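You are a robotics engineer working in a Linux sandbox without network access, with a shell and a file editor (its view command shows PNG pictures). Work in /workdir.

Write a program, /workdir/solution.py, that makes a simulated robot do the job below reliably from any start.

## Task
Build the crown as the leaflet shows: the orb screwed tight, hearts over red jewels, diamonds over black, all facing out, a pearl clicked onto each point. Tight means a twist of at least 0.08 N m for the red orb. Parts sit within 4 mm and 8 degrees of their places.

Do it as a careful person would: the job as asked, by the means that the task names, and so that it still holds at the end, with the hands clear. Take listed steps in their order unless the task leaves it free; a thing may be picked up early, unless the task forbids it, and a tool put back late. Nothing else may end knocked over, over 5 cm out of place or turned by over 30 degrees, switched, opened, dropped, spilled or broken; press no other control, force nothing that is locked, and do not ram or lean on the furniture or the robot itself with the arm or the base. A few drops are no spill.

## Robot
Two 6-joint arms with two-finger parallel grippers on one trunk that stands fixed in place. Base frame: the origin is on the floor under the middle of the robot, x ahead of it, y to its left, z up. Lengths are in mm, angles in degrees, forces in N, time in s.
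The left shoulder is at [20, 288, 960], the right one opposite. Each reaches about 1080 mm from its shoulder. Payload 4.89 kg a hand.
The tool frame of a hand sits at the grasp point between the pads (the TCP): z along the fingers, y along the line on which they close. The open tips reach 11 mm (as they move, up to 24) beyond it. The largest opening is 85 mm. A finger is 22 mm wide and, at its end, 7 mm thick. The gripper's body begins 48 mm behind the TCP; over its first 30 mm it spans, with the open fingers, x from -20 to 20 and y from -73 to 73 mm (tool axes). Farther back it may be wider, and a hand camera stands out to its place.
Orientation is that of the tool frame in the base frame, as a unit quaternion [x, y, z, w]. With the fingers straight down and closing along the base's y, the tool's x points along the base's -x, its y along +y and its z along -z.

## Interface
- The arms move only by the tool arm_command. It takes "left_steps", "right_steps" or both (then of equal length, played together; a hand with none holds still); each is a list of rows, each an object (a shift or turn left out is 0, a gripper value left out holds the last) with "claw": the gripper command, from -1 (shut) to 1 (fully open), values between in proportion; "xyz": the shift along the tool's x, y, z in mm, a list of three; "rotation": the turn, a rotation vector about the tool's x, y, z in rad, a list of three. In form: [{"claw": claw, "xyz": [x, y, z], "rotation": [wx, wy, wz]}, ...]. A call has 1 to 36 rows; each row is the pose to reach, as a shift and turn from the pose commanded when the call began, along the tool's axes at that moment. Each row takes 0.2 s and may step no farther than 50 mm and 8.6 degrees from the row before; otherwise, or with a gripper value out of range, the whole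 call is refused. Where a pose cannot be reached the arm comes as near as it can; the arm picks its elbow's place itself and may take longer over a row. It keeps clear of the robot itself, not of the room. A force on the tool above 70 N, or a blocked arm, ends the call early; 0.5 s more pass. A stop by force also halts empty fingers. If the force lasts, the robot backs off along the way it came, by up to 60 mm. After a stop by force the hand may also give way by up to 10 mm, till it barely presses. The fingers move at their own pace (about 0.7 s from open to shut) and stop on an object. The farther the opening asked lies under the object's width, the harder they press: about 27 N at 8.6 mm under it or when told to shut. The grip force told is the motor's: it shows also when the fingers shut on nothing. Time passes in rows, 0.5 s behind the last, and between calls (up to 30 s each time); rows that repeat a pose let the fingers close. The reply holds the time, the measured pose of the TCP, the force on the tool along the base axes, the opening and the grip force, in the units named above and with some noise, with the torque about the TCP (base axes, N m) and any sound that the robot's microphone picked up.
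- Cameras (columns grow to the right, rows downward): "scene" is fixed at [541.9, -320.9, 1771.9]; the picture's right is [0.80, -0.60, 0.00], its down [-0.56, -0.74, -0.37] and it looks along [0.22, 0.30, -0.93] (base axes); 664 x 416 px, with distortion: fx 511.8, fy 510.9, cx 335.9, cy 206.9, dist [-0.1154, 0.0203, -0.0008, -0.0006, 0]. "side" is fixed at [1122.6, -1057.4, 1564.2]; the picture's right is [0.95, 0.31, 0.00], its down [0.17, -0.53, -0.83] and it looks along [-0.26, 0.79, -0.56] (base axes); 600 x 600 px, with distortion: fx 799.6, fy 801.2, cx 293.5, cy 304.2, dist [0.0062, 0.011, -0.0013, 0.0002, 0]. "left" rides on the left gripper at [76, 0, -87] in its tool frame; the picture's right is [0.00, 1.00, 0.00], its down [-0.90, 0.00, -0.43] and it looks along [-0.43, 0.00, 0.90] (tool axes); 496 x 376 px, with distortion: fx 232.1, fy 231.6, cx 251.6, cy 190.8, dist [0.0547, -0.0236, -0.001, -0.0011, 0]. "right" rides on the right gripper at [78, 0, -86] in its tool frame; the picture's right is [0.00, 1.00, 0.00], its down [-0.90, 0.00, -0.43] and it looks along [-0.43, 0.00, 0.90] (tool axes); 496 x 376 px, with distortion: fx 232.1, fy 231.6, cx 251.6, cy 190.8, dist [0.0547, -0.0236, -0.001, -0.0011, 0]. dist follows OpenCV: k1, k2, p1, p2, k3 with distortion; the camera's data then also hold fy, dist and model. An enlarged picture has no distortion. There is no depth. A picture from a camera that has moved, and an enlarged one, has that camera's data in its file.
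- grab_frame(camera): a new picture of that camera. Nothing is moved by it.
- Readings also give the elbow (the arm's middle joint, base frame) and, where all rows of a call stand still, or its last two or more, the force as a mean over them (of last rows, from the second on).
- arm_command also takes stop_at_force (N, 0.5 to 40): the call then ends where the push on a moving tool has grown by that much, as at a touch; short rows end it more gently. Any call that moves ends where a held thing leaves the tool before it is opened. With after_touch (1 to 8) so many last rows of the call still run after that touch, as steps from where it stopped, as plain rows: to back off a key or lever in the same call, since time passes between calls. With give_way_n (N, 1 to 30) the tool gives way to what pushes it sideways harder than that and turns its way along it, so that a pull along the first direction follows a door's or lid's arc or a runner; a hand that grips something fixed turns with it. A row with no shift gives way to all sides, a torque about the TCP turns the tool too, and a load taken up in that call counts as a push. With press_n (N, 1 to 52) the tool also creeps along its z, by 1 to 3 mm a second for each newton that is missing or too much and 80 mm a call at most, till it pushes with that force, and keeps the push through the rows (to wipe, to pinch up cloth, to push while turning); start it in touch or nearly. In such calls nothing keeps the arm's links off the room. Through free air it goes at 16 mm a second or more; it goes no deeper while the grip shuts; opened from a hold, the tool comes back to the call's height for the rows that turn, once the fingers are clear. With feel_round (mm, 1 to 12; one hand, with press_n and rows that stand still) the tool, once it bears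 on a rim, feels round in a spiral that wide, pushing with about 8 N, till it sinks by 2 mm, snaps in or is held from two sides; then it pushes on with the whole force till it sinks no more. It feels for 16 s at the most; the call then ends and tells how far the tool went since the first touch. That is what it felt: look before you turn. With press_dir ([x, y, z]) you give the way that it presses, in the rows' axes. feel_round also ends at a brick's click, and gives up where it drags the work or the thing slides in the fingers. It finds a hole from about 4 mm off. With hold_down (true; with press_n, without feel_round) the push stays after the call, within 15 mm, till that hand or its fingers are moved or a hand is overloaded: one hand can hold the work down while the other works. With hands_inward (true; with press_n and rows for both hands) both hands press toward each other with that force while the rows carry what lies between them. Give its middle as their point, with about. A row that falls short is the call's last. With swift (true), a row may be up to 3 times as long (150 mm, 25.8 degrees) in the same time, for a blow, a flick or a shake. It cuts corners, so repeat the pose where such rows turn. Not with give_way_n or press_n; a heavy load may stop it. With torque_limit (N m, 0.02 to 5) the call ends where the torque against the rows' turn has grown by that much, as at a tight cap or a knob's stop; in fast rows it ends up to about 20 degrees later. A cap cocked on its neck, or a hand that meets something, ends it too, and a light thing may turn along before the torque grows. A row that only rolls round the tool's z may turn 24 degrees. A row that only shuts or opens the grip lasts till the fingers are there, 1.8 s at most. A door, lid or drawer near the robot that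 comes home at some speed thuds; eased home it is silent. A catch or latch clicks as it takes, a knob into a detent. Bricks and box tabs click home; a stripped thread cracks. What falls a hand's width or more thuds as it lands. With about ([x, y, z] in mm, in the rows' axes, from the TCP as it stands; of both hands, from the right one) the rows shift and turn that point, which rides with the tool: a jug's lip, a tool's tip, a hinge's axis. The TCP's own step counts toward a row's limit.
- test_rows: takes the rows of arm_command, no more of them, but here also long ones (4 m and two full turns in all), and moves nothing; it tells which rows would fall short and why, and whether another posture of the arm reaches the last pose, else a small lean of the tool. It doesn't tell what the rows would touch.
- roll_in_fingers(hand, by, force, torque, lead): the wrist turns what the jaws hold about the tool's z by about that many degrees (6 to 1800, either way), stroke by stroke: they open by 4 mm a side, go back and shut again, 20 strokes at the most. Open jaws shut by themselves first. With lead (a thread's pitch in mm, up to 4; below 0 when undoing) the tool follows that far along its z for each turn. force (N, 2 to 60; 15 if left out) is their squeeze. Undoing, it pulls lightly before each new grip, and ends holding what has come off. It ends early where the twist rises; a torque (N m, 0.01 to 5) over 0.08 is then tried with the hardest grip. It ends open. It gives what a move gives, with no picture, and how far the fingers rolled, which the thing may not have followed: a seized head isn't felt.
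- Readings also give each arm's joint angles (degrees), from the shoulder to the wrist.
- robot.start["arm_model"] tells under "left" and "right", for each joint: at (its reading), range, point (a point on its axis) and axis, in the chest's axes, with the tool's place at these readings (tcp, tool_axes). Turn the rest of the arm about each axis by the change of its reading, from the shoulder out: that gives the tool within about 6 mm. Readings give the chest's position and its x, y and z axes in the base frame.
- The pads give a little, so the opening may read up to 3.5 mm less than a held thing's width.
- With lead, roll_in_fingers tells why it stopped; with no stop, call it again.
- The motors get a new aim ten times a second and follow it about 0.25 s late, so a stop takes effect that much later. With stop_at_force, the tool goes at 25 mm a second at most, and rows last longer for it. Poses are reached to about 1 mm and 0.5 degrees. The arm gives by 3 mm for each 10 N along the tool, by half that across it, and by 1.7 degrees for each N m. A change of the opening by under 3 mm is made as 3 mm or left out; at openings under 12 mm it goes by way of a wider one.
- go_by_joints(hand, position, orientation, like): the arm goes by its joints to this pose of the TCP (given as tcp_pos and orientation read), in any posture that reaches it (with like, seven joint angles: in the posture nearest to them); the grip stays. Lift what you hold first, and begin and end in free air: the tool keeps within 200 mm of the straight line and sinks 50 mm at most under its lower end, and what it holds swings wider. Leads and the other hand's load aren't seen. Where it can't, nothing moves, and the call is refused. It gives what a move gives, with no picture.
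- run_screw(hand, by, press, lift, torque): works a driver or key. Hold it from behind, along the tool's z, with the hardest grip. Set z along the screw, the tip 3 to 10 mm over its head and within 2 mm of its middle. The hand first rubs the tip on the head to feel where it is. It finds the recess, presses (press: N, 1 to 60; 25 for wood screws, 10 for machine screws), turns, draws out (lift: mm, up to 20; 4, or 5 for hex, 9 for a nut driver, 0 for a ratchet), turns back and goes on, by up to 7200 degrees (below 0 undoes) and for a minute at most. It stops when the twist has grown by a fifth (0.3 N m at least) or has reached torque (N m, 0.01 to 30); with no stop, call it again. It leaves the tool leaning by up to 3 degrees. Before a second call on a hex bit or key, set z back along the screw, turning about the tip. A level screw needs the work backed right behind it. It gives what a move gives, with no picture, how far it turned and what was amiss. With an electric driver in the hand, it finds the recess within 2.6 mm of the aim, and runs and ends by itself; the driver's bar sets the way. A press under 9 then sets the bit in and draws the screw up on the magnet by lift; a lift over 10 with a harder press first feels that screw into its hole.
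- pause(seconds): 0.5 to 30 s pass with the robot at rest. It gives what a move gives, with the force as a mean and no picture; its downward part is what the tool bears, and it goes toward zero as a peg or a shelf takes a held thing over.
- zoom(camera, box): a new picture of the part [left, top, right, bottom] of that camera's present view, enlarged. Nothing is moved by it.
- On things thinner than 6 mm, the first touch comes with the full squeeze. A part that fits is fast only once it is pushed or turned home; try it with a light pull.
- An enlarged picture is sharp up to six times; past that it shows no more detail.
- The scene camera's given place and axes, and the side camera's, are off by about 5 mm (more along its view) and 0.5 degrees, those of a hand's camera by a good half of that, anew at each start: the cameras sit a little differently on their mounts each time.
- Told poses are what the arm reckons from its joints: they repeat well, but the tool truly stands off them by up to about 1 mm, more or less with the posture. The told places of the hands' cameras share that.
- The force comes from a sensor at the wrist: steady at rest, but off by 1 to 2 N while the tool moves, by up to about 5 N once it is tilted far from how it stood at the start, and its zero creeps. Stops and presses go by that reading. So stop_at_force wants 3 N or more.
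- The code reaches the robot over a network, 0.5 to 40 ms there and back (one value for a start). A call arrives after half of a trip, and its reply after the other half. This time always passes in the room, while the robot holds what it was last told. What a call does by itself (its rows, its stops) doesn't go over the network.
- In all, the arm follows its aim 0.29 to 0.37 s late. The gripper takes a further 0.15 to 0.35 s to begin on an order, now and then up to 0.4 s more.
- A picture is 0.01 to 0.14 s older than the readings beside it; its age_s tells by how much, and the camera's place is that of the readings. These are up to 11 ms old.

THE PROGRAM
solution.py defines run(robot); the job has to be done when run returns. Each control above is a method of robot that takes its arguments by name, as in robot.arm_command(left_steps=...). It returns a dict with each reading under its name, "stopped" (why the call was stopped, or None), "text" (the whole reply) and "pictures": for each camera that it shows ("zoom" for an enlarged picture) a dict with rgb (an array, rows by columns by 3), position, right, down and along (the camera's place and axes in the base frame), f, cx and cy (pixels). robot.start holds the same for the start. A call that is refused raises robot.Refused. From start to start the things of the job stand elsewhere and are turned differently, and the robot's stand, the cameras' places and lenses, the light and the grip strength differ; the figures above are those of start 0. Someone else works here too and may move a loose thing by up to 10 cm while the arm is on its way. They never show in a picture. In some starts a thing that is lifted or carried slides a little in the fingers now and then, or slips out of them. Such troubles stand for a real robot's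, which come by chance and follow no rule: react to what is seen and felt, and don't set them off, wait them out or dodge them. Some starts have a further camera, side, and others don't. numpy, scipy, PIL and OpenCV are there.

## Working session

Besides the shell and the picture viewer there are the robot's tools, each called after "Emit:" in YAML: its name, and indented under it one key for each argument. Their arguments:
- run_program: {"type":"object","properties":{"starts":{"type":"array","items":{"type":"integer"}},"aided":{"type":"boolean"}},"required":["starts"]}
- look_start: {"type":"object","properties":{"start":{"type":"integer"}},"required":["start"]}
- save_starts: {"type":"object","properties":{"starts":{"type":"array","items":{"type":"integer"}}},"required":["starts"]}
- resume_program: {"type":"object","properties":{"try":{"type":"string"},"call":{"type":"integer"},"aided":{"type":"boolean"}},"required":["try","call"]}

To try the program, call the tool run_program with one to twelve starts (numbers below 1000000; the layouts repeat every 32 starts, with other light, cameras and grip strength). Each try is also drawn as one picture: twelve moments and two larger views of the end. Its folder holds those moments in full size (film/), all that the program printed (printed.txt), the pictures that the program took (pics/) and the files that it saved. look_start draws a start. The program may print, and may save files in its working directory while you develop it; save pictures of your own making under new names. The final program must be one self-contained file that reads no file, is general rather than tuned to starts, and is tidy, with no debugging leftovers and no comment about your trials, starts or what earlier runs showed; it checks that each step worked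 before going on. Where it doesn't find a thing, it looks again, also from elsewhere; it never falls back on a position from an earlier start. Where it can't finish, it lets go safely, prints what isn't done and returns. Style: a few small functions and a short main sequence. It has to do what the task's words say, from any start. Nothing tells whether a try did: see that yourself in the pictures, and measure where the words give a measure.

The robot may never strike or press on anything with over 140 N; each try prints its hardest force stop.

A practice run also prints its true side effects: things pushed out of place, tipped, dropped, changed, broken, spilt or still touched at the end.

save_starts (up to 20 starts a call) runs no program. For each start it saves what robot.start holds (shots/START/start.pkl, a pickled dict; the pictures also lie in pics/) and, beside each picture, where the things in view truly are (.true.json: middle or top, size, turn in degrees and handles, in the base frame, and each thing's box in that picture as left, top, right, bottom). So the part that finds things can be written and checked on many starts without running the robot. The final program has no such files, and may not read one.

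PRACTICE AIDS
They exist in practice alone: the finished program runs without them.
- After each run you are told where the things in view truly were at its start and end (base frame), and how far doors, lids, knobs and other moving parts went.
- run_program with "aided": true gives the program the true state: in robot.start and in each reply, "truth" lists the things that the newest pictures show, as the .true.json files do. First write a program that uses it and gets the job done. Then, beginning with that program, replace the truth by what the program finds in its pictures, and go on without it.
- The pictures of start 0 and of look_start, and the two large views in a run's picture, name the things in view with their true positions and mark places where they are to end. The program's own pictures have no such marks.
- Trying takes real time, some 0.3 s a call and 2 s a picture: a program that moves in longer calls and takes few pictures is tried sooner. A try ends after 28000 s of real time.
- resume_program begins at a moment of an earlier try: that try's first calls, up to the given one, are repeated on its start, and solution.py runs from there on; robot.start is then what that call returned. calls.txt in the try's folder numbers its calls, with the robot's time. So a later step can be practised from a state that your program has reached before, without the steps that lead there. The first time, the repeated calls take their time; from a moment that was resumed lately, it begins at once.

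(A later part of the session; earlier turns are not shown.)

```bash
cd /workdir; ls; ls runs 2>/dev/null | tail -20; wc -l src/*.py; cat build.py; cat lg.py
```

```text
b1.pkl
b2.pkl
b2.py
b3.pkl
b3.py
b4.py
build.py
bundle.py
cal_run.py
calset.pkl
calv.py
dev.py
e1.py
e10.py
e11.py
e12.py
e2.py
e3.py
e4.py
e5.py
e6.py
e7.py
e8.py
e9.py
ed.py
ev.py
harness.py
heldset.pkl
kin.py
lg.py
lib.py
m0.txt
m1.txt
mc.py
mk.py
mock.py
model.py
mont.py
p.py
pics
rect.py
res.py
runs
shots
sl.py
solution.py
src
st1.py
st2.py
st3.py
st4.py
start0
state.py
study.py
study2.py
t1.py
t2.py
t3.py
t4.py
t5.py
t6.py
t7.py
t8.py
t_hb.py
t_pin.py
t_se.py
t_stray.py
t_survey.py
t_sz.py
t_wing.py
tb.py
tg.py
tg2.py
tg3.py
th.py
th2.py
th3.py
th4.py
tq.py
truth.py
tv.py
tw.py
v
v_st.py
vf.py
x1.py
x_drop.py
x_stop.py
022_start127
022_start128
022_start130
022_start133
022_start135
022_start140
023_start127
024_start128
025_start133
026_start140
027_start140
028_start133
029_start129
029_start134
029_start137
029_start138
029_start142
029_start145
029_start148
029_start151
   89 src/a_geometry.py
  154 src/b_parts.py
   99 src/c_arm.py
  170 src/d_sight.py
   97 src/e_hand.py
  289 src/f_find.py
  171 src/g_bench.py
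  147 src/h_plan.py
  321 src/i_steps.py
 1537 total
import sys,glob,base64,os,re
src=''.join(open(f).read() for f in sorted(glob.glob('/workdir/src/[a-z]_*.py')))
if sys.argv[1:2]!=['final']:
    res={}
    for run,call in zip(sys.argv[1::2],map(int,sys.argv[2::2])):
        d=glob.glob('/workdir/runs/%s*'%run)[0]; call=min(c for c in (int(f[-7:-4]) for f in glob.glob(d+'/state*.bin')) if c>=call)
        t=int(re.search(r'^\[%d (\d+)\] == survey'%call,open(d+'/log.txt').read(),re.M).group(1)); print(os.path.basename(d),'call',call,'t',t)
        res[t]=(call,base64.b64encode(open(d+'/state%03d.bin'%call,'rb').read()).decode())
    src+=open('/workdir/harness.py').read()+'RESUMES = %r\n'%(res,)+(open(os.environ['X']).read() if os.environ.get('X') else '')
open('/workdir/solution.py','w').write(src); compile(src,'s','exec'); print(len(src.split('\n')),'lines')
import sys,glob,re
f=glob.glob('/workdir/runs/%s*/log.txt'%sys.argv[1])[0]; a,b=(list(map(int,sys.argv[2:4]))+[0,9999][len(sys.argv[2:4]):]); L=open(f).read().split('\n'); out=[]
for i,l in enumerate(L):
    if not l: continue
    n=int(l[1:].split()[0])
    if not a<=n<=b: continue
    if 'find_band' in l and 'find_band' in L[i+1]: continue
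    if 'changed: []' in l or 'read_block' in l and 'fit' in l or '  spare' in l and '-v' not in sys.argv or 'force on the tool changed' in l or 'ball_part' in l: continue
    l=re.sub(r' +',' ',l).replace('[ ','[').replace('find_','').replace('. ',' ').replace('.]',']'); l=re.sub(r' \d+\.\ds$','',l); l=re.sub(r'^\[(\d+) \d+\]',r'\1',l).replace('fit','')
    print(l[:190])
```

```bash
cd /workdir; cat src/a_geometry.py src/b_parts.py src/c_arm.py
```

```text
"""Builds the costume crown: the orb, three hearts, three diamonds, six pearls.

Lengths are in mm and angles in degrees. A pose is a 4x4 matrix in the base frame.
"""
import collections
import contextlib
import copy
import functools
import itertools

import cv2
import numpy as np
from scipy.ndimage import gaussian_filter1d, maximum_filter1d
from scipy.spatial import ConvexHull, cKDTree
from scipy.spatial.transform import Rotation

TABLE = 740.0


class Trouble(Exception):
    """A step did not work out; the bench is looked over again before the next try."""


# ---------------------------------------------------------------- poses

def shift(x=0.0, y=0.0, z=0.0):
    pose = np.eye(4)
    pose[:3, 3] = x, y, z
    return pose


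def spin(rotvec):
    pose = np.eye(4)
    pose[:3, :3] = Rotation.from_rotvec(rotvec, degrees=True).as_matrix()
    return pose


def yaw(angle):
    return spin([0, 0, angle])


def pitch(angle):
    return spin([0, angle, 0])


def raised(pose, height):
    return shift(z=height) @ pose


def carry(pose, points):
    return np.asarray(points, float) @ pose[:3, :3].T + pose[:3, 3]


def place(pose):
    return pose[:3, 3]


def rotvec(pose):
    return Rotation.from_matrix(pose[:3, :3]).as_rotvec(degrees=True)


def azimuth(vector):
    return np.degrees(np.arctan2(vector[1], vector[0]))


def lean(pose):
    """The angle between the pose's z and the vertical."""
    return np.degrees(np.arccos(np.clip(pose[2, 2], -1, 1)))


def levelled(pose, height=0.0):
    """The pose set upright at this height over the table."""
    return shift(*place(pose)[:2], TABLE + height) @ yaw(azimuth(pose[:3, 0]))


def differs(pose, other, distance, angle):
    return norm(place(pose) - place(other)) > distance or norm(rotvec(inv(other) @ pose)) > angle


def wrap(angle, period=360):
    return (angle + period / 2) % period - period / 2


def pointing(heading, tilt):
    """Fingers down, then tilted toward heading; with tilt > 0 the camera is on the lower side."""
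    return yaw(heading) @ pitch(180 - tilt)


inv, norm = np.linalg.inv, np.linalg.norm


# ---------------------------------------------------------------- the parts, as sets of convex pieces

def box(xs, ys, zs):
    return np.array(list(itertools.product(xs, ys, zs)), float)


def lathe(*rings, count=36):
    """A body of revolution round z through the given (radius, height) rings."""
    a = np.linspace(0, 2 * np.pi, count, endpoint=False)
    return np.vstack([np.c_[r * np.cos(a), r * np.sin(a), np.full(count, z)] for r, z in rings])


def around(step, piece):
    return [carry(yaw(angle), piece) for angle in range(0, 360, step)]


def sphere(radius):
    return lathe(*[(radius * np.sin(a), radius * np.cos(a)) for a in np.linspace(0, np.pi, 31)], count=60)


def plate(levels):
    """Slabs of a point's plate, 4 thick, between the given (half width, height) levels."""
    return [np.vstack([box([-2, 2], [-w, w], [z]) for w, z in pair]) for pair in zip(levels, levels[1:])]


def tab():
    return [box([-2, 2], [-8, 8], [-TAB, 0])]


def finial(top):
    return [lathe((3.6, top - 11.3), (5.5, top - 8.2), (5.5, top - 6.5)), lathe((2.5, top - 6.5), (2.5, top - 0.6), (1.9, top))]


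KIT = {"orb": 1, "heart": 3, "diamond": 3, "pearl": 6}
RIM, SLOT_RADIUS, WASHER, STUD = 46.0, 76.0, 63.5, 72.5
TAB, PIN, BLOCK_SEAT, BLOCK_PITCH = 20.0, 6.5, 27.0, 70.0
HEIGHT = {"heart": 84.5, "diamond": 62.5}      # from a point's shoulder to the top of its pin
PROFILE = {"heart": [(32.8, 0), (32.8, 5.8), (19.2, 22), (9.6, 46.7), (3.6, 73.2)],
           "diamond": [(32.8, 0), (32.8, 5.8), (19.2, 15), (8.9, 34.8), (3.6, 51.2)]}
RADIUS = {"orb": 14.9, "pearl": 9.0}
FOOT = {"orb": 23.8, "pearl": 11.0}            # from a ball's middle to the underside of its gold foot
FOOT_RADIUS = {"orb": 12.0, "pearl": 7.0}
LYING = {"orb": 82.5, "pearl": 79.0}           # how far a ball's axis leans when it lies on its side

# Origins: a point's shoulder (x out of its face), a ball's middle, and the table under the band
# (x toward a red jewel) or under a block (x the way its points face).
SHAPES = {
    "heart": tab() + plate(PROFILE["heart"]) + finial(HEIGHT["heart"]),
    "diamond": tab() + plate(PROFILE["diamond"]) + finial(HEIGHT["diamond"]),
    "orb": [sphere(RADIUS["orb"]), lathe((11.8, -FOOT["orb"]), (11.8, -13))],
    "pearl": [sphere(RADIUS["pearl"]), lathe((6.5, -FOOT["pearl"]), (7.1, -6))],
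    "band": around(12, box([83, 86], [-9, 9], [0, RIM])) + around(12, box([86, 91], [-9, 9], [0, 16]))
            + around(60, box([69.5, 83], [-11.5, 11.5], [RIM - TAB, RIM]))
            + [lathe((64, 17), (56, 39), (40, 52), (13, WASHER), (3, STUD))],
    "block": [box([-105, 105], [-36, 36], [0, 7])]
             + [box([x - 8, x + 8], [-30, 30], [7, 27]) for x in (-BLOCK_PITCH, 0, BLOCK_PITCH)],
}


def band_top():
    """The faces of the band that look up: the rim, the slots' housings and the washer."""
    edge = box([82.9, 86.1], [0], [RIM])
    return (around(6, np.r_[edge, carry(yaw(6), edge)]) + around(60, box([69.5, 83.4], [-11.5, 11.5], [RIM]))
            + [lathe((12.9, WASHER))])


def point_top(kind):
    """The faces of a point that look up: the plate's two narrow edges and the finial."""
    levels = PROFILE[kind][1:]
    return [np.vstack([box([-2, 2], [side * w], [z]) for w, z in pair])
            for pair in zip(levels, levels[1:]) for side in (1, -1)] + finial(HEIGHT[kind])


# What the cameras look for: pieces with their materials.
MODELS = {
    "heart": [(piece, "gold") for piece in SHAPES["heart"][1:]],
    "diamond": [(piece, "gold") for piece in SHAPES["diamond"][1:]],
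    "whole heart": [(piece, "gold") for piece in SHAPES["heart"]],
    "whole diamond": [(piece, "gold") for piece in SHAPES["diamond"]],
    "held heart": [(piece, "gold") for piece in point_top("heart")],
    "held diamond": [(piece, "gold") for piece in point_top("diamond")],
    "orb": list(zip(SHAPES["orb"], ("glossy red", "gold"))),
    "pearl": list(zip(SHAPES["pearl"], ("white", "gold"))),
    "band": [(piece, "gold") for piece in band_top()],
    "block": [(piece, "wood") for piece in SHAPES["block"]],
    "pads": [(box([11], [44.25 * side, 49.35 * side], [-26.35, 7.9]), "pad") for side in (1, -1)],
}


def top_surface(pieces, step):
    """Points on the upper side of a shape, on a grid of the given step."""
    cloud = []
    for piece in pieces:
        faces = ConvexHull(piece).equations
        low, high = piece.min(0), piece.max(0)
        grid = box(*[np.linspace(low[i], high[i], int((high[i] - low[i]) / step) + 2) for i in (0, 1)], [0])
        upper = faces[faces[:, 2] > 1e-6]
        grid[:, 2] = (-(grid @ upper[:, :3].T + upper[:, 3]) / upper[:, 2]).min(1)
        cloud.append(grid[(grid @ faces[:, :3].T + faces[:, 3]).max(1) < 0.1])
    return np.vstack(cloud + [piece[::max(1, len(piece) // 80)] for piece in pieces])


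CLOUDS = {kind: top_surface(pieces, 6 if kind in ("band", "block") else 3) for kind, pieces in SHAPES.items()}


class Thing:
    """Something on the table, or riding on its parent: a hand, a block, the band or a point."""

    def __init__(self, kind, pose, parent=None):
        self.kind, self.parent, self.pose = kind, parent, pose
        self.seen = False  # by a hand's camera, where it is now
        self.spot = place(pose)  # where the last look over the table showed it

    @property
    def pose(self):
        return self.parent.pose @ self.local if self.parent else self.local

    @pose.setter
    def pose(self, pose):
        self.local = inv(self.parent.pose) @ pose if self.parent else pose

    def attach(self, parent):
        self.parent, self.pose = parent, self.pose

    def rides_on(self, other):
        return self is other or (self.parent is not None and self.parent.rides_on(other))

    def cloud(self):
        return carry(self.pose, CLOUDS[self.kind])


def flat(heading):
    """A point lying on its back, with its tip toward the heading."""
    return yaw(heading) @ pitch(90) @ yaw(180)


def fallen(thing):
    return thing.kind in HEIGHT and thing.parent is None


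def hangs(thing):
    """Whether a held thing is a point that is pinched by its collar, not by its faces."""
    return thing.kind in HEIGHT and abs(thing.local[1, 0]) < 0.8


def collar(kind):
    return np.array([0, 0, HEIGHT[kind] - PIN - 3.5])


def slot_pose(band, index):
    """Where a point's shoulder belongs; the even slots are over red jewels."""
    return band @ yaw(60 * index) @ shift(SLOT_RADIUS, 0, RIM)


# ---------------------------------------------------------------- reach and clearance

UPPER_ARM, FOREARM, WRIST_SIDE, WRIST_LINK, HAND_LENGTH = 425.0, 392.0, 134.0, 100.0, 242.0
STRETCH_LIMIT, ROLL_LIMIT, PARK_HEIGHT = 809.0, 168.0, 1100.0


def shoulder(side):
    return np.array([60.0, 420.0 * side, 960.0])


def posture(side, pose):
    """How far the arm is stretched, the last joint's angle, and points along wrist and forearm."""
    wrist = place(pose) - HAND_LENGTH * pose[:3, 2] - shoulder(side)
    heading = np.arctan2(wrist[1], wrist[0]) + side * np.arcsin(min(1, WRIST_SIDE / norm(wrist[:2])))
    across = np.array([-np.sin(heading), np.cos(heading), 0])
    link = np.cross(pose[:3, 2], across)
    knuckle = wrist - WRIST_LINK * link / norm(link)
    end = knuckle + side * WRIST_SIDE * across
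    stretch = norm(end)
    along = (stretch ** 2 + UPPER_ARM ** 2 - FOREARM ** 2) / (2 * stretch)
    elbow = (along * end + np.sqrt(max(0, UPPER_ARM ** 2 - along ** 2)) * np.cross(end, across)) / stretch
    links = np.vstack([wrist, np.linspace(knuckle, end, 3), np.linspace(end, elbow, 7)[1:4]])
    return stretch, np.degrees(np.arctan2(-across @ pose[:3, 0], across @ pose[:3, 1])), links + shoulder(side)


def ease(side, *poses):
    """What is left of the arm's reach and roll at the worst of these poses; below 0 is out of reach."""
    states = [posture(side, pose) for pose in poses]
    return min(min(STRETCH_LIMIT - stretch, ROLL_LIMIT - abs(roll)) for stretch, roll, _ in states)


def fingertip(opening):
    """How far the fingertips stand beyond the TCP; the fingers swing on links 57.5 long."""
    return np.sqrt(57.5 ** 2 - (opening / 2 - 5.7) ** 2) - 33


def hand_boxes(opening):
    """Low and high corners of boxes round the hand's +y half, in the tool frame."""
    half, tip = opening / 2, fingertip(opening)
    return np.array([
        [[-11, half, tip - 38], [11, half + 7.5, tip]],
        [[-8, half, tip - 38], [8, half + 13, tip - 6]],
        [[-14, 0, -32], [14, half + 38, tip - 38]],
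        [[-17, 0, -52], [17, 52 + opening / 3, -32]],
        [[-20, 0, -92], [20, 64 + opening / 9, -52]],
        [[-38, 0, -250], [38, 38, -92]],
        [[-56, 0, -125], [-30, 20, -76]],
        [[38, 0, -120], [98, 17, -77]]])


@functools.cache
def hand_pieces(opening):
    return [box(*zip(low, high)) * [1, side, 1] for low, high in hand_boxes(opening) for side in (1, -1)]


def clearance(side, pose, opening, cloud):
    """The least distance from hand and arm to the cloud of obstacles."""
    near = carry(inv(pose), cloud[norm(cloud - carry(pose, [0, 0, -90]), axis=1) < 180])
    near[:, 1] = abs(near[:, 1])
    gap = 50.0
    for low, high in hand_boxes(opening):
        outside = np.maximum(low - near, near - high)
        gap = (norm(np.maximum(outside, 0), axis=1) + np.minimum(outside[:, [0, 2]].max(1), 0)
               * (outside[:, 1] < 0)).min(initial=gap)
    links = posture(side, pose)[2]
    tall = cloud[cloud[:, 2] > links[:, 2].min() - 110]
    return min([gap] + [norm(tall - link, axis=1).min(initial=200) - 60 for link in links])


def headroom(pose, opening):
    """The height of the hand's lowest corner over the table."""
    return carry(pose, np.vstack(hand_pieces(opening)))[:, 2].min() - TABLE


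def attitude(pose):
    """The tool's tilt from straight down, as a rotation vector, and its heading."""
    axis = np.cross([0, 0, -1], pose[:3, 2])
    tilt = axis * (180 - lean(pose)) / max(norm(axis), 1e-9)
    return tilt, azimuth(-(spin(-tilt) @ pose)[:3, 0])


def between(side, start, goal, step=45.0):
    """Rows from start to goal that set off and arrive gently, rolling the way that the wrist can."""
    (tilt, heading), (goal_tilt, goal_heading) = attitude(start), attitude(goal)
    roll = posture(side, goal)[1] - posture(side, start)[1]
    turn, way = roll + wrap(goal_heading - heading - roll), place(goal) - place(start)
    count = int(1.6 * max(norm(way) / step, (abs(turn) + norm(goal_tilt - tilt)) / 8.4)) + 1
    return [shift(*(place(start) + part * way)) @ spin(tilt + part * (goal_tilt - tilt)) @ pointing(heading + part * turn, 0)
            for part in (1 - np.cos(np.linspace(0, np.pi, count + 1)[1:])) / 2]


def within_reach(side, pose):
    """The pose, drawn toward the shoulder as far as the arm needs."""
    inward = (shoulder(side) - place(pose)) * [1, 1, 0]
    while posture(side, pose)[0] > STRETCH_LIMIT:
        pose = shift(*(3 * inward / norm(inward))) @ pose
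    return pose
```

```bash
cd /workdir; cat src/d_sight.py src/e_hand.py
```

```text
# ---------------------------------------------------------------- pictures

# For each material the bounds of green / red, of blue / green and of the brightness.
MATERIALS = {
    "cloth": ((1.08, 9), (0.45, 1.0), (15, 300)),
    "gold": ((0.3, 9), (0, 0.38), (15, 300)),
    "wood": ((0.45, 0.85), (0, 0.7), (25, 300)),
    "red": ((0, 0.45), (0.45, 9), (25, 300)),
    "glossy red": ((0, 0.8), (0.45, 9), (25, 300)),
    "white": ((0.78, 1.1), (0.68, 1.2), (75, 300)),
    "pale": ((0.72, 1.1), (0.62, 1.2), (45, 300)),
    "pad": ((0.78, 1.1), (0.68, 1.2), (45, 300)),
}


def likeness(rgb, material):
    """How much these colours are those of the material, from 0 to 1."""
    red, green, blue = np.moveaxis(rgb + 4, -1, 0)
    result = 1.0
    for value, (low, high), soft in zip((green / red, blue / green, rgb.max(-1)), MATERIALS[material], (0.1, 0.14, 20)):
        result = result * np.clip(np.minimum(value - low if low else soft, high - value) / soft + 0.5, 0, 1)
    return result


class Picture:
    def __init__(self, data):
        self.rgb = cv2.GaussianBlur(data["rgb"].astype(np.float32), (0, 0), 0.6)
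        self.view = shift(*data["position"])
        self.view[:3, :3] = np.transpose([data["right"], data["down"], data["along"]])
        self.focal, self.middle = np.array([data["f"], data.get("fy", data["f"])]), np.array([data["cx"], data["cy"]])
        self.distortion = data.get("dist", np.zeros(5))
        self.hidden = np.zeros(self.rgb.shape[:2], np.uint8)

    def project(self, points):
        seen = (points - place(self.view)) @ self.view[:3, :3]
        flat = np.clip(seen[..., :2] / np.maximum(seen[..., 2:], 1), -1.3, 1.3)
        square = (flat ** 2).sum(-1, keepdims=True)
        k1, k2, p1, p2, _ = self.distortion
        bent = flat * (1 + k1 * square + k2 * square ** 2 + 2 * flat @ [[p2], [p1]]) + square * [p2, p1]
        return bent * self.focal + self.middle

    def sample(self, pixels):
        """The colours at a table of pixel places; black outside the picture."""
        return cv2.remap(self.rgb, pixels.astype(np.float32), None, cv2.INTER_LINEAR)

    def shows(self, points, material):
        """For each of a table of points, how much it looks like the material."""
        return likeness(self.sample(self.project(np.array(points, ndmin=3))), material)

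    def hide(self, pose, pieces, margin=3):
        """Marks the pixels that these pieces cover as telling nothing about other things."""
        for piece in pieces:
            hull = cv2.convexHull(self.project(carry(pose, piece)).round().astype(np.int32))
            cv2.polylines(cv2.fillConvexPoly(self.hidden, hull, 1), [hull], True, 1, 2 * margin)

    def covers(self, pixels):
        return cv2.remap(self.hidden, np.array(pixels, np.float32, ndmin=3), None, cv2.INTER_NEAREST) > 0


class Map:
    """A picture redrawn as a map of the level at some height over the table."""

    def __init__(self, picture, height, middle=(770, 0), extent=(500, 750), step=2.0):
        xs, ys = [np.arange(m - e, m + e, step) for m, e in zip(middle, extent)]
        self.points = np.stack(np.meshgrid(xs, ys, [TABLE + height], indexing="ij"), -1)[:, :, 0]
        self.rgb, self.step = picture.sample(picture.project(self.points)), step

    def mask(self, material):
        return likeness(self.rgb, material).astype(np.float32)

    def mean(self, material, zone, size, angle=0):
        """For each place, the material's share of the zone(x, y) laid there at this angle."""
        span = np.arange(-(size // self.step), size // self.step + 1) * self.step
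        grid = carry(yaw(-angle), box(span, span, [0])).reshape(len(span), len(span), 3)
        kernel = zone(grid[..., 0], grid[..., 1]).astype(np.float32)
        return cv2.filter2D(self.mask(material), -1, kernel / kernel.sum(), borderType=cv2.BORDER_CONSTANT)

    def ring(self, material, inner, outer):
        return self.mean(material, lambda x, y: (inner <= np.hypot(x, y)) & (np.hypot(x, y) <= outer), outer)

    def peaks(self, score, least, spacing):
        """The cells of the highest scores, best first."""
        score, found = score.copy(), []
        while score.max() > least:
            found.append(np.unravel_index(score.argmax(), score.shape))
            score[norm(self.points - self.points[found[-1]], axis=-1) < spacing] = 0
        return found


def outline(picture, pose, pieces):
    """Points round the pieces' joint outline: their places on the thing, outward directions and piece numbers."""
    hulls, samples = [], []
    for number, piece in enumerate(pieces):
        pixels = picture.project(carry(pose, piece))
        ring = cv2.convexHull(pixels.astype(np.float32), returnPoints=False)[:, 0]
        sides = pixels[np.roll(ring, -1)] - pixels[ring]
        lengths = norm(sides, axis=1)
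        outward = sides[:, ::-1] * [1, -1] / np.maximum(lengths, 1e-9)[:, None]
        hulls.append((outward, (pixels[ring] * outward).sum(1)))
        along = np.interp(np.arange(1, lengths.sum(), 3), np.r_[0, lengths.cumsum()], np.arange(len(ring) + 1))
        side, part = along.astype(int), along[:, None] % 1
        points = piece[ring[side]] * (1 - part) + piece[np.roll(ring, -1)[side]] * part
        samples.append(np.c_[points, outward[side], np.full(len(side), number)])
    samples = np.vstack(samples)
    beyond = picture.project(carry(pose, samples[:, :3])) + samples[:, 3:5]
    keep = ((beyond > 5) & (beyond < np.array(picture.rgb.shape[1::-1]) - 5)).all(1)
    keep &= ~picture.covers(beyond)[0]
    for outward, offsets in hulls:
        keep &= (beyond @ outward.T - offsets).max(1) > 0
    return samples[keep, :3], samples[keep, 3:5], samples[keep, 5].astype(int)


OFFSETS = np.arange(-45, 45.1, 0.5)
BLURS = ((14, 10, 7, 5), (5, 3.5, 2.5, 1.8), (1.8, 1.4, 1.1, 1.0))  # how far, in pixels, an edge draws the outline


def edges_across(picture, pixels, outward, materials, depth):
    """For each outline point and each of OFFSETS: how well an edge there suits the border of its material.

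    The colours on the two sides of an edge are taken depth steps away from it.
    """
    strips = picture.sample(pixels[:, None] + OFFSETS[:, None] * outward[:, None])
    change = norm(gaussian_filter1d(strips, 2, axis=1, order=1), axis=-1)
    body = np.zeros_like(change)
    for material in set(materials):
        rows = materials == material
        body[rows] = likeness(strips[rows], material) * strips[rows].max(-1)
    inner, outer = np.roll(body, depth, axis=1), np.roll(body, -depth, axis=1)
    suits = np.clip(2 * (inner - outer) / (inner + outer + 20), 0, 1)
    peak = (change >= np.roll(change, 1, axis=1)) & (change > np.roll(change, -1, axis=1))
    foremost = change / (maximum_filter1d(change, 2 * depth, axis=1) + 0.01)
    return peak * foremost * change ** 2 / (change ** 2 + 1.5) * (0.1 + 0.9 * suits)


def settle(picture, model, moved, step, stages):
    """Draws the outline of the model at the pose moved(step) onto the edges near it."""
    pieces, materials = zip(*model)
    depth = int(np.clip(2 * picture.focal[0] / norm(place(moved(step)) - place(picture.view)), 5, 16))
    for blurs in stages:
        points, outward, numbers = outline(picture, moved(step), pieces)
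        if len(points) < 20:
            return 0.0, step
        pixels = picture.project(carry(moved(step), points))
        slopes = np.array([((picture.project(carry(moved(step + nudge), points)) - pixels) * outward).sum(1)
                           for nudge in 0.01 * np.eye(6)]).T / 0.01
        edges, change = edges_across(picture, pixels, outward, np.array(materials)[numbers], depth), np.zeros(6)
        for blur in np.repeat(blurs, 5):
            pull = edges * np.exp(-0.5 * ((OFFSETS - (slopes @ change)[:, None]) / blur) ** 2)
            weight = 0.3 / blur ** 2 / (pull.sum(1) + 0.3)
            change = np.linalg.solve((slopes.T * (weight * pull.sum(1))) @ slopes + np.eye(6),
                                     slopes.T @ (weight * (pull @ OFFSETS)) - step)
        step = step + change
    return pull.max(1).mean(), step


def fit(picture, pose, model, spread, pivot=(0, 0, 0), tries=8):
    """The pose near the given one that best lays the model's outline on edges, and the share that lies on them.

    spread tells how unsure the given pose is: along its axes, and about them through the pivot.
    """
    def moved(step):
        return pose @ shift(*(pivot + step[:3] * spread[:3])) @ spin(step[3:] * spread[3:]) @ inv(shift(*pivot))

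    starts = np.r_[np.zeros((1, 6)), np.random.default_rng(0).normal(size=(4 * tries, 6))]
    results = [settle(picture, model, moved, start, BLURS) for start in starts[:tries]]
    results += [settle(picture, model, moved, start, BLURS[-1:]) for start in starts[:4 * tries - 4]]
    share, step = max(results, key=lambda result: result[0] - 0.002 * result[1] @ result[1])
    return moved(step), share


# ---------------------------------------------------------------- a hand

class Hand:
    def __init__(self, robot, name):
        self.robot, self.name, self.side = robot, name, 1 if name == "left" else -1
        self.held, self.clicked = None, False
        self.read(robot.start)
        self.aim = self.pose
        self.lens = Picture(robot.start["pictures"][name])
        self.mount = inv(self.pose) @ self.lens.view

    def read(self, reply):
        self.pose = shift(*reply[self.name + "_tcp_pos"])
        self.pose[:3, :3] = Rotation.from_quat(reply[self.name + "_orientation"]).as_matrix()
        self.width, self.clicked = reply[self.name + "_width"], self.clicked or "snap" in reply["text"]
        self.force, self.torque = np.array(reply[self.name + "_force"]), np.array(reply[self.name + "_wrist_torque"])

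    def rides_on(self, other):
        return self is other

    def follow(self, poses, opening=None, **limits):
        """Runs through the poses; tells whether one of the limits ended the run."""
        claw = {} if opening is None else {"claw": opening / 42.5 - 1}
        for first in range(0, len(poses), 21):
            steps = [inv(self.aim) @ pose for pose in poses[first:first + 21]]
            rows = [{"xyz": place(s).tolist(), "rotation": np.radians(rotvec(s)).tolist(), **claw} for s in steps]
            reply = self.robot.arm_command(**{self.name + "_steps": rows}, **limits)
            self.read(reply)
            if reply["stopped"] or "out of reach" in reply["text"]:
                self.aim = self.pose
                if limits and reply["stopped"] and "left the tool" not in reply["stopped"]:
                    return True
                raise Trouble(f"the {self.name} hand was stopped: {reply['stopped'] or 'out of reach'}")
            self.aim = poses[first + len(steps) - 1]
        return False

    def move(self, goal, step=30.0, **limits):
        return self.follow(between(self.side, self.aim, goal, step) + [goal], **limits)

    def grip(self, opening):
        self.follow([self.aim], opening)

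    def feel(self, force):
        """Pushes straight down, feeling round in a small spiral till the held part finds its hole."""
        self.read(self.robot.arm_command(**{self.name + "_steps": [{}, {}]}, press_n=force, feel_round=3,
                                         press_dir=(-self.aim[2, :3]).tolist()))
        self.aim = self.pose

    def gap(self, pose, opening, obstacles):
        """How near the hand at this pose comes to the obstacles (a tree of points), with its load, were that to slide down."""
        gap = clearance(self.side, pose, opening, obstacles.data)
        if self.held:
            load = carry(pose @ self.held.local, CLOUDS[self.held.kind][::5])
            sag = 35 if self.held.kind in HEIGHT else 0
            gap = min(gap, obstacles.query(np.vstack([load - [0, 0, part * sag] for part in (0, 0.33, 0.67, 1)]))[0].min())
        return gap

    def travel(self, goal, cloud, opening=None):
        """Goes to the goal by the lowest way that is well clear of the cloud."""
        obstacles, width = cKDTree(cloud), max(self.width, opening or 0)
        ends = [(end, min(self.gap(end, width, obstacles), 25)) for end in (self.aim, goal)]
        for (wanted, growth), lift in itertools.product(((22, 0.15), (10, 0.04)), range(0, 301, 30)):
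            corners = [self.aim] + [raised(end, np.clip(PARK_HEIGHT - end[2, 3], 0, lift)) for end, _ in ends] + [goal]
            way = [within_reach(self.side, pose) for a, b in zip(corners, corners[1:]) for pose in between(self.side, a, b)]
            if all(self.gap(pose, width, obstacles)
                   > min(wanted, *[gap - 3 + growth * norm(place(pose) - place(end)) for end, gap in ends]) for pose in way):
                self.follow(way + way[-1:], opening)
                self.aim = self.pose
                return
        raise Trouble(f"there is no free way for the {self.name} hand")

    def park(self, cloud):
        home = shift(380, 500 * self.side, PARK_HEIGHT) @ pointing(0, 0)
        if norm(place(home) - place(self.pose)) > 5:
            self.travel(home, cloud)

    def look(self, points, margin):
        """An enlarged picture of these points and of some mm round them."""
        self.lens.view = self.pose @ self.mount
        pixels = self.lens.project(np.vstack([np.add(points, corner) for corner in margin * np.r_[np.eye(3), -np.eye(3)]]))
        size = self.lens.rgb.shape[1::-1]
        low, high = np.clip(pixels.min(0), 0, size), np.clip(pixels.max(0), 0, size)
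        if (high - low).min() < 10:
            raise Trouble(f"the {self.name} camera is looking elsewhere")
        reply = self.robot.zoom(camera=self.name, box=np.r_[low, high].round().astype(int).tolist())
        picture = Picture(reply["pictures"]["zoom"])
        picture.view = self.lens.view
        return picture

    def calibrate(self):
        """Finds how the camera really sits, from where it sees the open fingers."""
        picture = self.look(carry(self.pose, np.vstack([piece for piece, _ in MODELS["pads"]])), 8)
        seen, share = fit(picture, self.pose, MODELS["pads"], (3, 3, 3, 0.3, 0.3, 0.3), tries=20)
        if share > 0.3:
            self.mount = inv(seen) @ picture.view
```

```bash
cd /workdir; cat src/f_find.py
```

```text
# ---------------------------------------------------------------- finding things

KIT_SPREAD = 560.0  # what lies farther from the band belongs to another kit


def spot_things(picture):
    """The band, the blocks and the loose balls, roughly, from a picture of the table."""
    def off_block(x, y):
        return np.maximum(abs(x) - 105, abs(y) - 36)

    things, level = [], Map(picture, RIM)
    for cell in level.peaks(level.ring("red", 16, 50) * level.ring("gold", 72, 90), 0.05, 2000):
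        things.append(Thing("band", shift(*level.points[cell][:2], TABLE)))
    for kind, material, height, shine in (("orb", "red", RADIUS["orb"], 0), ("pearl", "white", FOOT["pearl"], 1.6)):
        level, size = Map(picture, height), RADIUS[kind]
        score = level.ring(material, 0, 0.7 * size) - 2 * level.ring(material, size + 4, size + 9)
        score *= level.ring("cloth", size + 3, size + 10)
        score *= cv2.GaussianBlur(level.rgb[..., 2], (0, 0), 1.5) > shine * cv2.GaussianBlur(level.rgb[..., 2], (0, 0), 7)
        things += [Thing(kind, shift(*level.points[cell])) for cell in level.peaks(score, 0.35, 2 * size)]
    level, angles = Map(picture, 10, step=3.0), range(0, 180, 4)
    scores = np.array([level.mean("wood", lambda x, y: off_block(x, y) < 0, 130, angle)
                       * level.mean("cloth", lambda x, y: abs(off_block(x, y) - 8) < 6, 130, angle) for angle in angles])
    for cell in level.peaks(scores.max(0), 0.58, 90)[:2]:
        things.append(Thing("block", shift(*level.points[cell][:2], TABLE) @ yaw(angles[scores.argmax(0)[cell]])))
    return [thing for thing in things if norm(place(thing.pose) - place(things[0].pose)) < KIT_SPREAD]


def spot_stray(picture, earlier, kind, things):
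    """Guesses at the pose of a part that has come to lie on the table, or on something, since the earlier picture."""
    def outline_zone(x, y):
        widths, heights = zip((8, -TAB), (8, -0.1), *PROFILE[kind], (4, HEIGHT[kind]))
        return abs(y) < np.interp(x, heights, widths, -1, -1)

    changes = copy.deepcopy(picture)
    hide_alike(changes, kind, things)
    changes.rgb *= ((norm(picture.rgb - earlier.rgb, axis=-1) > 20) & (changes.hidden == 0))[..., None]
    level = Map(changes, 4)
    if kind in RADIUS:
        scores = {0: level.ring("pale" if kind == "pearl" else "red", 0, RADIUS[kind])}
    else:
        scores = {angle: level.mean("gold", outline_zone, 90, angle) for angle in range(0, 360, 10)}
    guesses = []
    for angle in sorted(scores, key=lambda angle: -scores[angle].max()):
        pose = shift(*level.points.reshape(-1, 3)[scores[angle].argmax()]) @ (flat(angle) if kind in HEIGHT else yaw(0))
        if scores[angle].max() > 0.15 and all(differs(pose, guess, 100, 25) for guess in guesses):
            guesses.append(pose)
    rays = [(guess, place(picture.view) - place(guess)) for guess in guesses[:3]]
    return [shift(*(ray * height / ray[2])) @ guess for guess, ray in rays for height in (15, 0, 30, 45)]


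def hide_alike(picture, kind, things):
    """Hides the known things that could be taken for a part of this kind."""
    for thing in things:
        if thing.kind == kind or thing.kind in HEIGHT and kind in HEIGHT:
            picture.hide(thing.pose, SHAPES[thing.kind])
        elif thing.kind == "band" and kind in HEIGHT:
            picture.hide(thing.pose, band_top(), 2)


def walls(table):
    """A cloud along the far edges of the table, where a wall may stand."""
    corners = cv2.boxPoints(cv2.minAreaRect(table[:, :2].astype(np.float32)))
    cloud = []
    for a, b in zip(corners, np.roll(corners, 1, axis=0)):
        if abs(azimuth((a + b) / 2 - corners.mean(0))) < 72:
            cloud += [[*spot, TABLE + height] for spot in np.linspace(1.5 * a - 0.5 * b, 1.5 * b - 0.5 * a, 60)
                      for height in range(0, 750, 50) if norm(spot) < 1300]
    return np.reshape(cloud, (-1, 3))


def spot_clutter(picture, things):
    """A cloud over whatever else stands on the table, and the places where the cloth lies open."""
    level = Map(picture, 0, step=4.0)
    cloth = cv2.morphologyEx((level.mask("cloth") > 0.3).astype(np.uint8), cv2.MORPH_OPEN, np.ones((3, 3)))
    table = cv2.fillConvexPoly(np.zeros_like(cloth), cv2.convexHull(cv2.findNonZero(cloth)), 1)
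    known = np.zeros(picture.rgb.shape[:2], np.uint8)
    for thing in things:
        hull = cv2.convexHull(picture.project(thing.cloud()).round().astype(np.int32))
        cv2.polylines(cv2.fillConvexPoly(known, hull, 1), [hull], True, 1, 10)
    known = cv2.remap(known, picture.project(level.points).astype(np.float32), None, cv2.INTER_NEAREST)
    other = cv2.morphologyEx((1 - cloth) * (1 - known), cv2.MORPH_OPEN, np.ones((3, 3)))
    heights = np.minimum(25 + 2 * level.step * cv2.distanceTransform(other, cv2.DIST_L2, 3), 265)
    inside = (other * cv2.erode(table, np.ones((5, 5))))[::2, ::2] > 0
    room = level.step * cv2.distanceTransform(cloth, cv2.DIST_L2, 3)
    clutter = (level.points + heights[..., None] * [0, 0, 1])[::2, ::2][inside]
    return np.r_[clutter, walls(level.points[table > 0])], level.points[::5, ::5][room[::5, ::5] > 50]


def settle_on(picture, thing, spread, least, pivot=(0, 0, 0), tries=8, model=None):
    """Corrects the thing's pose from the picture, or raises Trouble if it is not there."""
    pose, share = fit(picture, thing.pose, model or MODELS[thing.kind], spread, pivot, tries)
    if share < least:
        thing.seen = False
        raise Trouble(f"the {thing.kind} is not where it was expected")
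    thing.pose = pose


def find_band(hand, band, riders, spread):
    """Corrects the band's pose; the riders are the things that stand on it or are held before it."""
    picture = hand.look(carry(band.pose, lathe((88, RIM), (88, 22))), 5 + 2 * spread)
    picture.hide(hand.pose, hand_pieces(hand.width)[:10])
    band.pose = levelled(band.pose)
    if spread > 3:
        settle_on(picture, band, (spread, spread, 1, 0.2, 0.2, 0.5), 0.15, (0, 0, RIM), tries=12)
        frame = np.r_[box([71], np.linspace(-10, 10, 5), [RIM]), box([73.5, 76.5, 79.5], [-10.4, 10.4], [RIM])]
        turns = np.arange(-30, 30)
        marks = np.array([np.vstack([carry(band.pose @ yaw(turn + a), frame) for a in range(0, 360, 60)]) for turn in turns])
        bright = (picture.shows(marks, "gold") * picture.sample(picture.project(marks)).max(-1)).mean(1)
        band.pose = band.pose @ yaw(turns[bright.argmax()])
    for thing in riders:
        picture.hide(thing.pose, SHAPES[thing.kind])
    settle_on(picture, band, (2, 2, 1, 0.2, 0.2, 3), 0.35, (0, 0, RIM), tries=4)
    return picture


def read_jewels(picture, band):
    """Turns the band's frame so that its x points at a red jewel."""
    votes = 0
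    for index in range(6):
        jewel = slot_pose(band.pose, index) @ shift(12, 0, -16)
        sight = carry(inv(jewel), place(picture.view))
        if sight[0] > 0.15 * norm(sight):
            votes += (-1) ** index * (2 * picture.shows(carry(jewel, box([0], [-2, 0, 2], [-2, 0, 2])), "red").mean() - 1)
    if abs(votes) < 0.4:
        raise Trouble("the jewels cannot be told apart")
    band.pose = band.pose @ yaw(0 if votes > 0 else 60)


def shows_back(picture, pose):
    """Whether the side of a point that its x leaves is plain gold, without an emblem."""
    return picture.shows(carry(pose, box([3], [-3, 0, 3], [11, 14, 17])), "gold").mean() > 0.5


def read_block(picture, block):
    """The points that stand in the block: their outlines tell their kind, their emblems the way they face."""
    points = []
    for x in (-BLOCK_PITCH, 0, BLOCK_PITCH):
        seat = block.pose @ shift(x, 0, BLOCK_SEAT)
        seat = seat @ yaw(0 if carry(inv(seat), place(picture.view))[0] > 0 else 180)
        fits = {kind: fit(picture, seat, MODELS[kind], (1.5, 1.5, 0.5, 1, 1, 1), tries=2) for kind in HEIGHT}
        kind = max(fits, key=lambda kind: fits[kind][1])
        pose, share = fits[kind]
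        if share > 0.3:
            points.append(Thing(kind, seat @ yaw(180 * shows_back(picture, pose)), block))
    return points


def find_ball(hand, ball):
    """Corrects the pose of a loose ball; one that neither stands nor lies on the table is taken to be upside down."""
    kind, picture = ball.kind, hand.look(place(ball.pose), 42)
    size, material = RADIUS[kind], MODELS[kind][0][1]
    picture.hide(hand.pose, hand_pieces(hand.width)[:4], 0)
    level = Map(picture, place(ball.pose)[2] - TABLE, place(ball.pose)[:2], (45, 45), 1.0)
    cells = level.peaks(level.ring(material, 0, size) - level.ring(material, size + 3, size + 8), 0.4, 20)
    rough = min([level.points[cell] for cell in cells], key=lambda p: norm(p - place(ball.pose)), default=place(ball.pose))
    middle, roundness = fit(picture, shift(*rough), MODELS[kind][:1], (4, 4, 8, 1, 1, 1), tries=6)
    sight = place(middle) - place(picture.view)

    def resting(height):
        return shift(*(place(picture.view) + sight * (TABLE + height - picture.view[2, 3]) / sight[2]))

    fits = [fit(picture, resting(FOOT[kind]), MODELS[kind], (1.5, 1.5, 0.7, 0.1, 0.1, 0.1), tries=2)]
    fits += [fit(picture, resting(size) @ yaw(a) @ pitch(LYING[kind]), MODELS[kind], (0.7, 1.5, 1.5, 10, 0.5, 0.1), tries=1)
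             for a in range(0, 360, 20)]
    pose, share = max(fits, key=lambda result: result[1] + 0.04 * result[0][:3, 2] @ ball.pose[:3, 2])
    if roundness > 0.45 and (share < 0.35 or middle[2, 3] > TABLE + FOOT[kind] + 3 and share < 0.6):
        pose = shift(*place(middle)) @ pitch(180)
    elif share < 0.35:
        raise Trouble(f"the {kind} is not where it was expected")
    ball.pose = pose


def put_on_table(picture, point):
    """A picture tells distance poorly, so a point that seems to lie about on the table is moved along the line of sight onto it."""
    height, sight = point.cloud()[:, 2].min() - TABLE, carry(point.pose, [0, 0, 25]) - place(picture.view)
    if height < 4:
        point.pose = shift(*(-sight * height / sight[2])) @ point.pose


def find_point(hand, point, least=0.25):
    """Corrects the pose of a point that stands in a slot or lies about; returns the picture."""
    picture = hand.look(carry(point.pose, np.vstack(SHAPES[point.kind])), 10)
    if fallen(point):
        picture.hide(hand.pose, hand_pieces(hand.width)[:4])
        settle_on(picture, point, (2, 2, 2, 2, 3, 3), least, (0, 0, 25), model=MODELS["whole " + point.kind])
        put_on_table(picture, point)
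    else:
        settle_on(picture, point, (2, 2, 1, 1.5, 1.5, 2), least)
    point.seen = True
    return picture


def find_fallen(hand, point, guesses, things):
    """Settles the pose of a fallen point, which may lie flat or lean on something."""
    picture = hand.look(carry(point.pose, [0, 0, 25]), 90)
    hide_alike(picture, point.kind, things)
    point.pose, share = max((fit(picture, guess, MODELS["whole " + point.kind], (6, 5, 5, 5, 10, 10), (0, 0, 25), 5)
                             for guess in guesses), key=lambda result: result[1])
    if share < 0.4:
        raise Trouble(f"the fallen {point.kind} cannot be made out")
    put_on_table(picture, point)


def find_pin(hand, point):
    """Corrects the pose of a mounted point, and with it the band's, from over its pin."""
    top = (0, 0, HEIGHT[point.kind] - PIN)
    before, band = carry(point.pose, top), point.parent
    picture = hand.look(before, 24)
    picture.hide(hand.pose, hand_pieces(hand.width)[:4])
    picture.hide(hand.held.pose, SHAPES["pearl"])
    seen = Thing(point.kind, levelled(point.pose, RIM))
    band.seen = False
    settle_on(picture, seen, (3, 3, 0.3, 1, 1, 1.5), 0.3, top, 12)
    band.pose = shift(*(carry(seen.pose, top) - before)[:2]) @ band.pose
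    band.seen = True


def likely_slides(picture, point):
    """A few guesses at how a point has slid and turned between the pads, by where its collar and its wings show."""
    (wing, wing_top), top = PROFILE[point.kind][1], HEIGHT[point.kind] - PIN
    ring, steps = lathe((1, 0), count=12), np.array([1.2, 3, 6, 10])
    gold = np.r_[ring * 4.4 + [0, 0, top], box([0], np.r_[wing - steps, steps - wing], [wing_top + 1])]
    bare = np.r_[ring[abs(ring[:, 0]) > 0.6] * 6.6 + [0, 0, top - 1], box([0], np.r_[wing + steps, -steps - wing], [wing_top / 2])]
    spread = np.ones((1, int(1.5 * picture.focal[0] / 100) * 2 + 1))
    wide, plain = cv2.dilate(likeness(picture.rgb, "gold"), spread), likeness(picture.rgb, "gold")
    slides, options = box([0], np.arange(-18, 19), np.arange(-44, 20, 2)), []
    for turn in np.arange(-60, 61, 1.5):
        turned = shift(z=25) @ spin([turn, 0, 0]) @ shift(z=-25)
        marks = np.r_[gold, bare]
        pixels = picture.project(carry(point.pose, carry(turned, marks) + slides[:, None])).astype(np.float32)
        seen = np.where(marks[:, 2] > 20, *[cv2.remap(mask, pixels, None, cv2.INTER_LINEAR) for mask in (plain, wide)])
        scores = seen @ np.r_[np.ones(len(gold)), -np.ones(len(bare))] - 0.01 * (norm(slides, axis=1) + abs(turn))
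        options.append((scores.max(), shift(*slides[scores.argmax()]) @ turned))
    guesses = []
    for _, slide in sorted(options, key=lambda option: -option[0]):
        if all(differs(slide, guess, 100, 5) for guess in guesses):
            guesses.append(slide)
    return guesses[:3]


def wing_ends(picture, pose, kind):
    """How well the gold along a held point's edge ends where this pose says that it does."""
    pixels = picture.project(carry(pose, np.vstack(SHAPES[kind]) * [0, 1, 1]))
    ends, steps = pixels[[pixels[:, 1].argmin(), pixels[:, 1].argmax()]], np.linspace(-2, 2, 21)
    strips = ends[:, None] + 0.025 * steps[:, None] * (ends[::-1] - ends)[:, None]
    return (likeness(picture.sample(strips), "gold") * steps * np.exp(-steps ** 2 / 2)).mean()


def find_held_ball(hand):
    """The pads keep a ball midway between them, but it may slide along them and turn about them."""
    ball, model = hand.held, MODELS[hand.held.kind]
    ball.local = shift(y=-ball.local[1, 3]) @ ball.local
    picture = hand.look(place(ball.pose), FOOT[ball.kind] + 16)
    picture.hide(hand.pose, hand_pieces(hand.width - 2)[:2], 4)
    square = yaw(azimuth(ball.local[1, :3]) - 90)
    unmoved = fit(picture, ball.pose @ square, model, (0.3, 0.2, 0.3, 0.5, 1, 0.1), tries=1)[1]
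    pose = fit(picture, ball.pose @ square, model[:1], (2.5, 0.2, 2.5, 0.1, 0.1, 0.1), tries=6)[0]
    pose, share = fit(picture, pose, model, (0.1, 0.1, 0.1, 1, 12, 0.1), tries=8)
    if share > max(0.35, unmoved + 0.15):
        ball.pose = pose @ inv(square)


def find_hanging_point(hand):
    """A point that is pinched by its collar shows its face to the camera, and may swing and spin."""
    point = hand.held
    picture = hand.look(carry(point.pose, np.vstack(SHAPES[point.kind])), 20)
    picture.hide(hand.pose, hand_pieces(hand.width)[:4])
    settle_on(picture, point, (1.5, 1, 1.5, 2, 8, 5), 0.35, collar(point.kind), 20, MODELS["whole " + point.kind])


def find_held_point(hand):
    """The pads keep the plate flat, with or without its raised emblem between them, but it may slide."""
    point = hand.held
    point.pose = point.pose @ shift(inv(point.local)[0, 3] - np.clip(hand.width / 2 - 2, 0, 1))
    picture = hand.look(carry(point.pose, np.vstack(SHAPES[point.kind])), 16)
    fits = [fit(picture, point.pose @ slide, MODELS["held " + point.kind], (0.3, 1.5, 3, 2, 0.4, 0.6), (0, 0, 25), 3)
            for slide in [np.eye(4)] + likely_slides(picture, point)]
    pose, share = fits[np.argmax([share + 0.03 * (rank < 2) for rank, (_, share) in enumerate(fits)])]
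    if share < 0.4:
        raise Trouble(f"the {point.kind} in the fingers cannot be made out")
    pivot = shift(*collar(point.kind))
    swings = {turn: pose @ pivot @ spin([turn, 0, 0]) @ inv(pivot) for turn in np.arange(-12, 12.1, 0.2)}
    point.pose = swings[max(swings, key=lambda turn: wing_ends(picture, swings[turn], point.kind) - abs(turn) / 1200)]


def find_held(hand):
    (find_held_ball if hand.held.kind in RADIUS else find_hanging_point if hangs(hand.held) else find_held_point)(hand)
```

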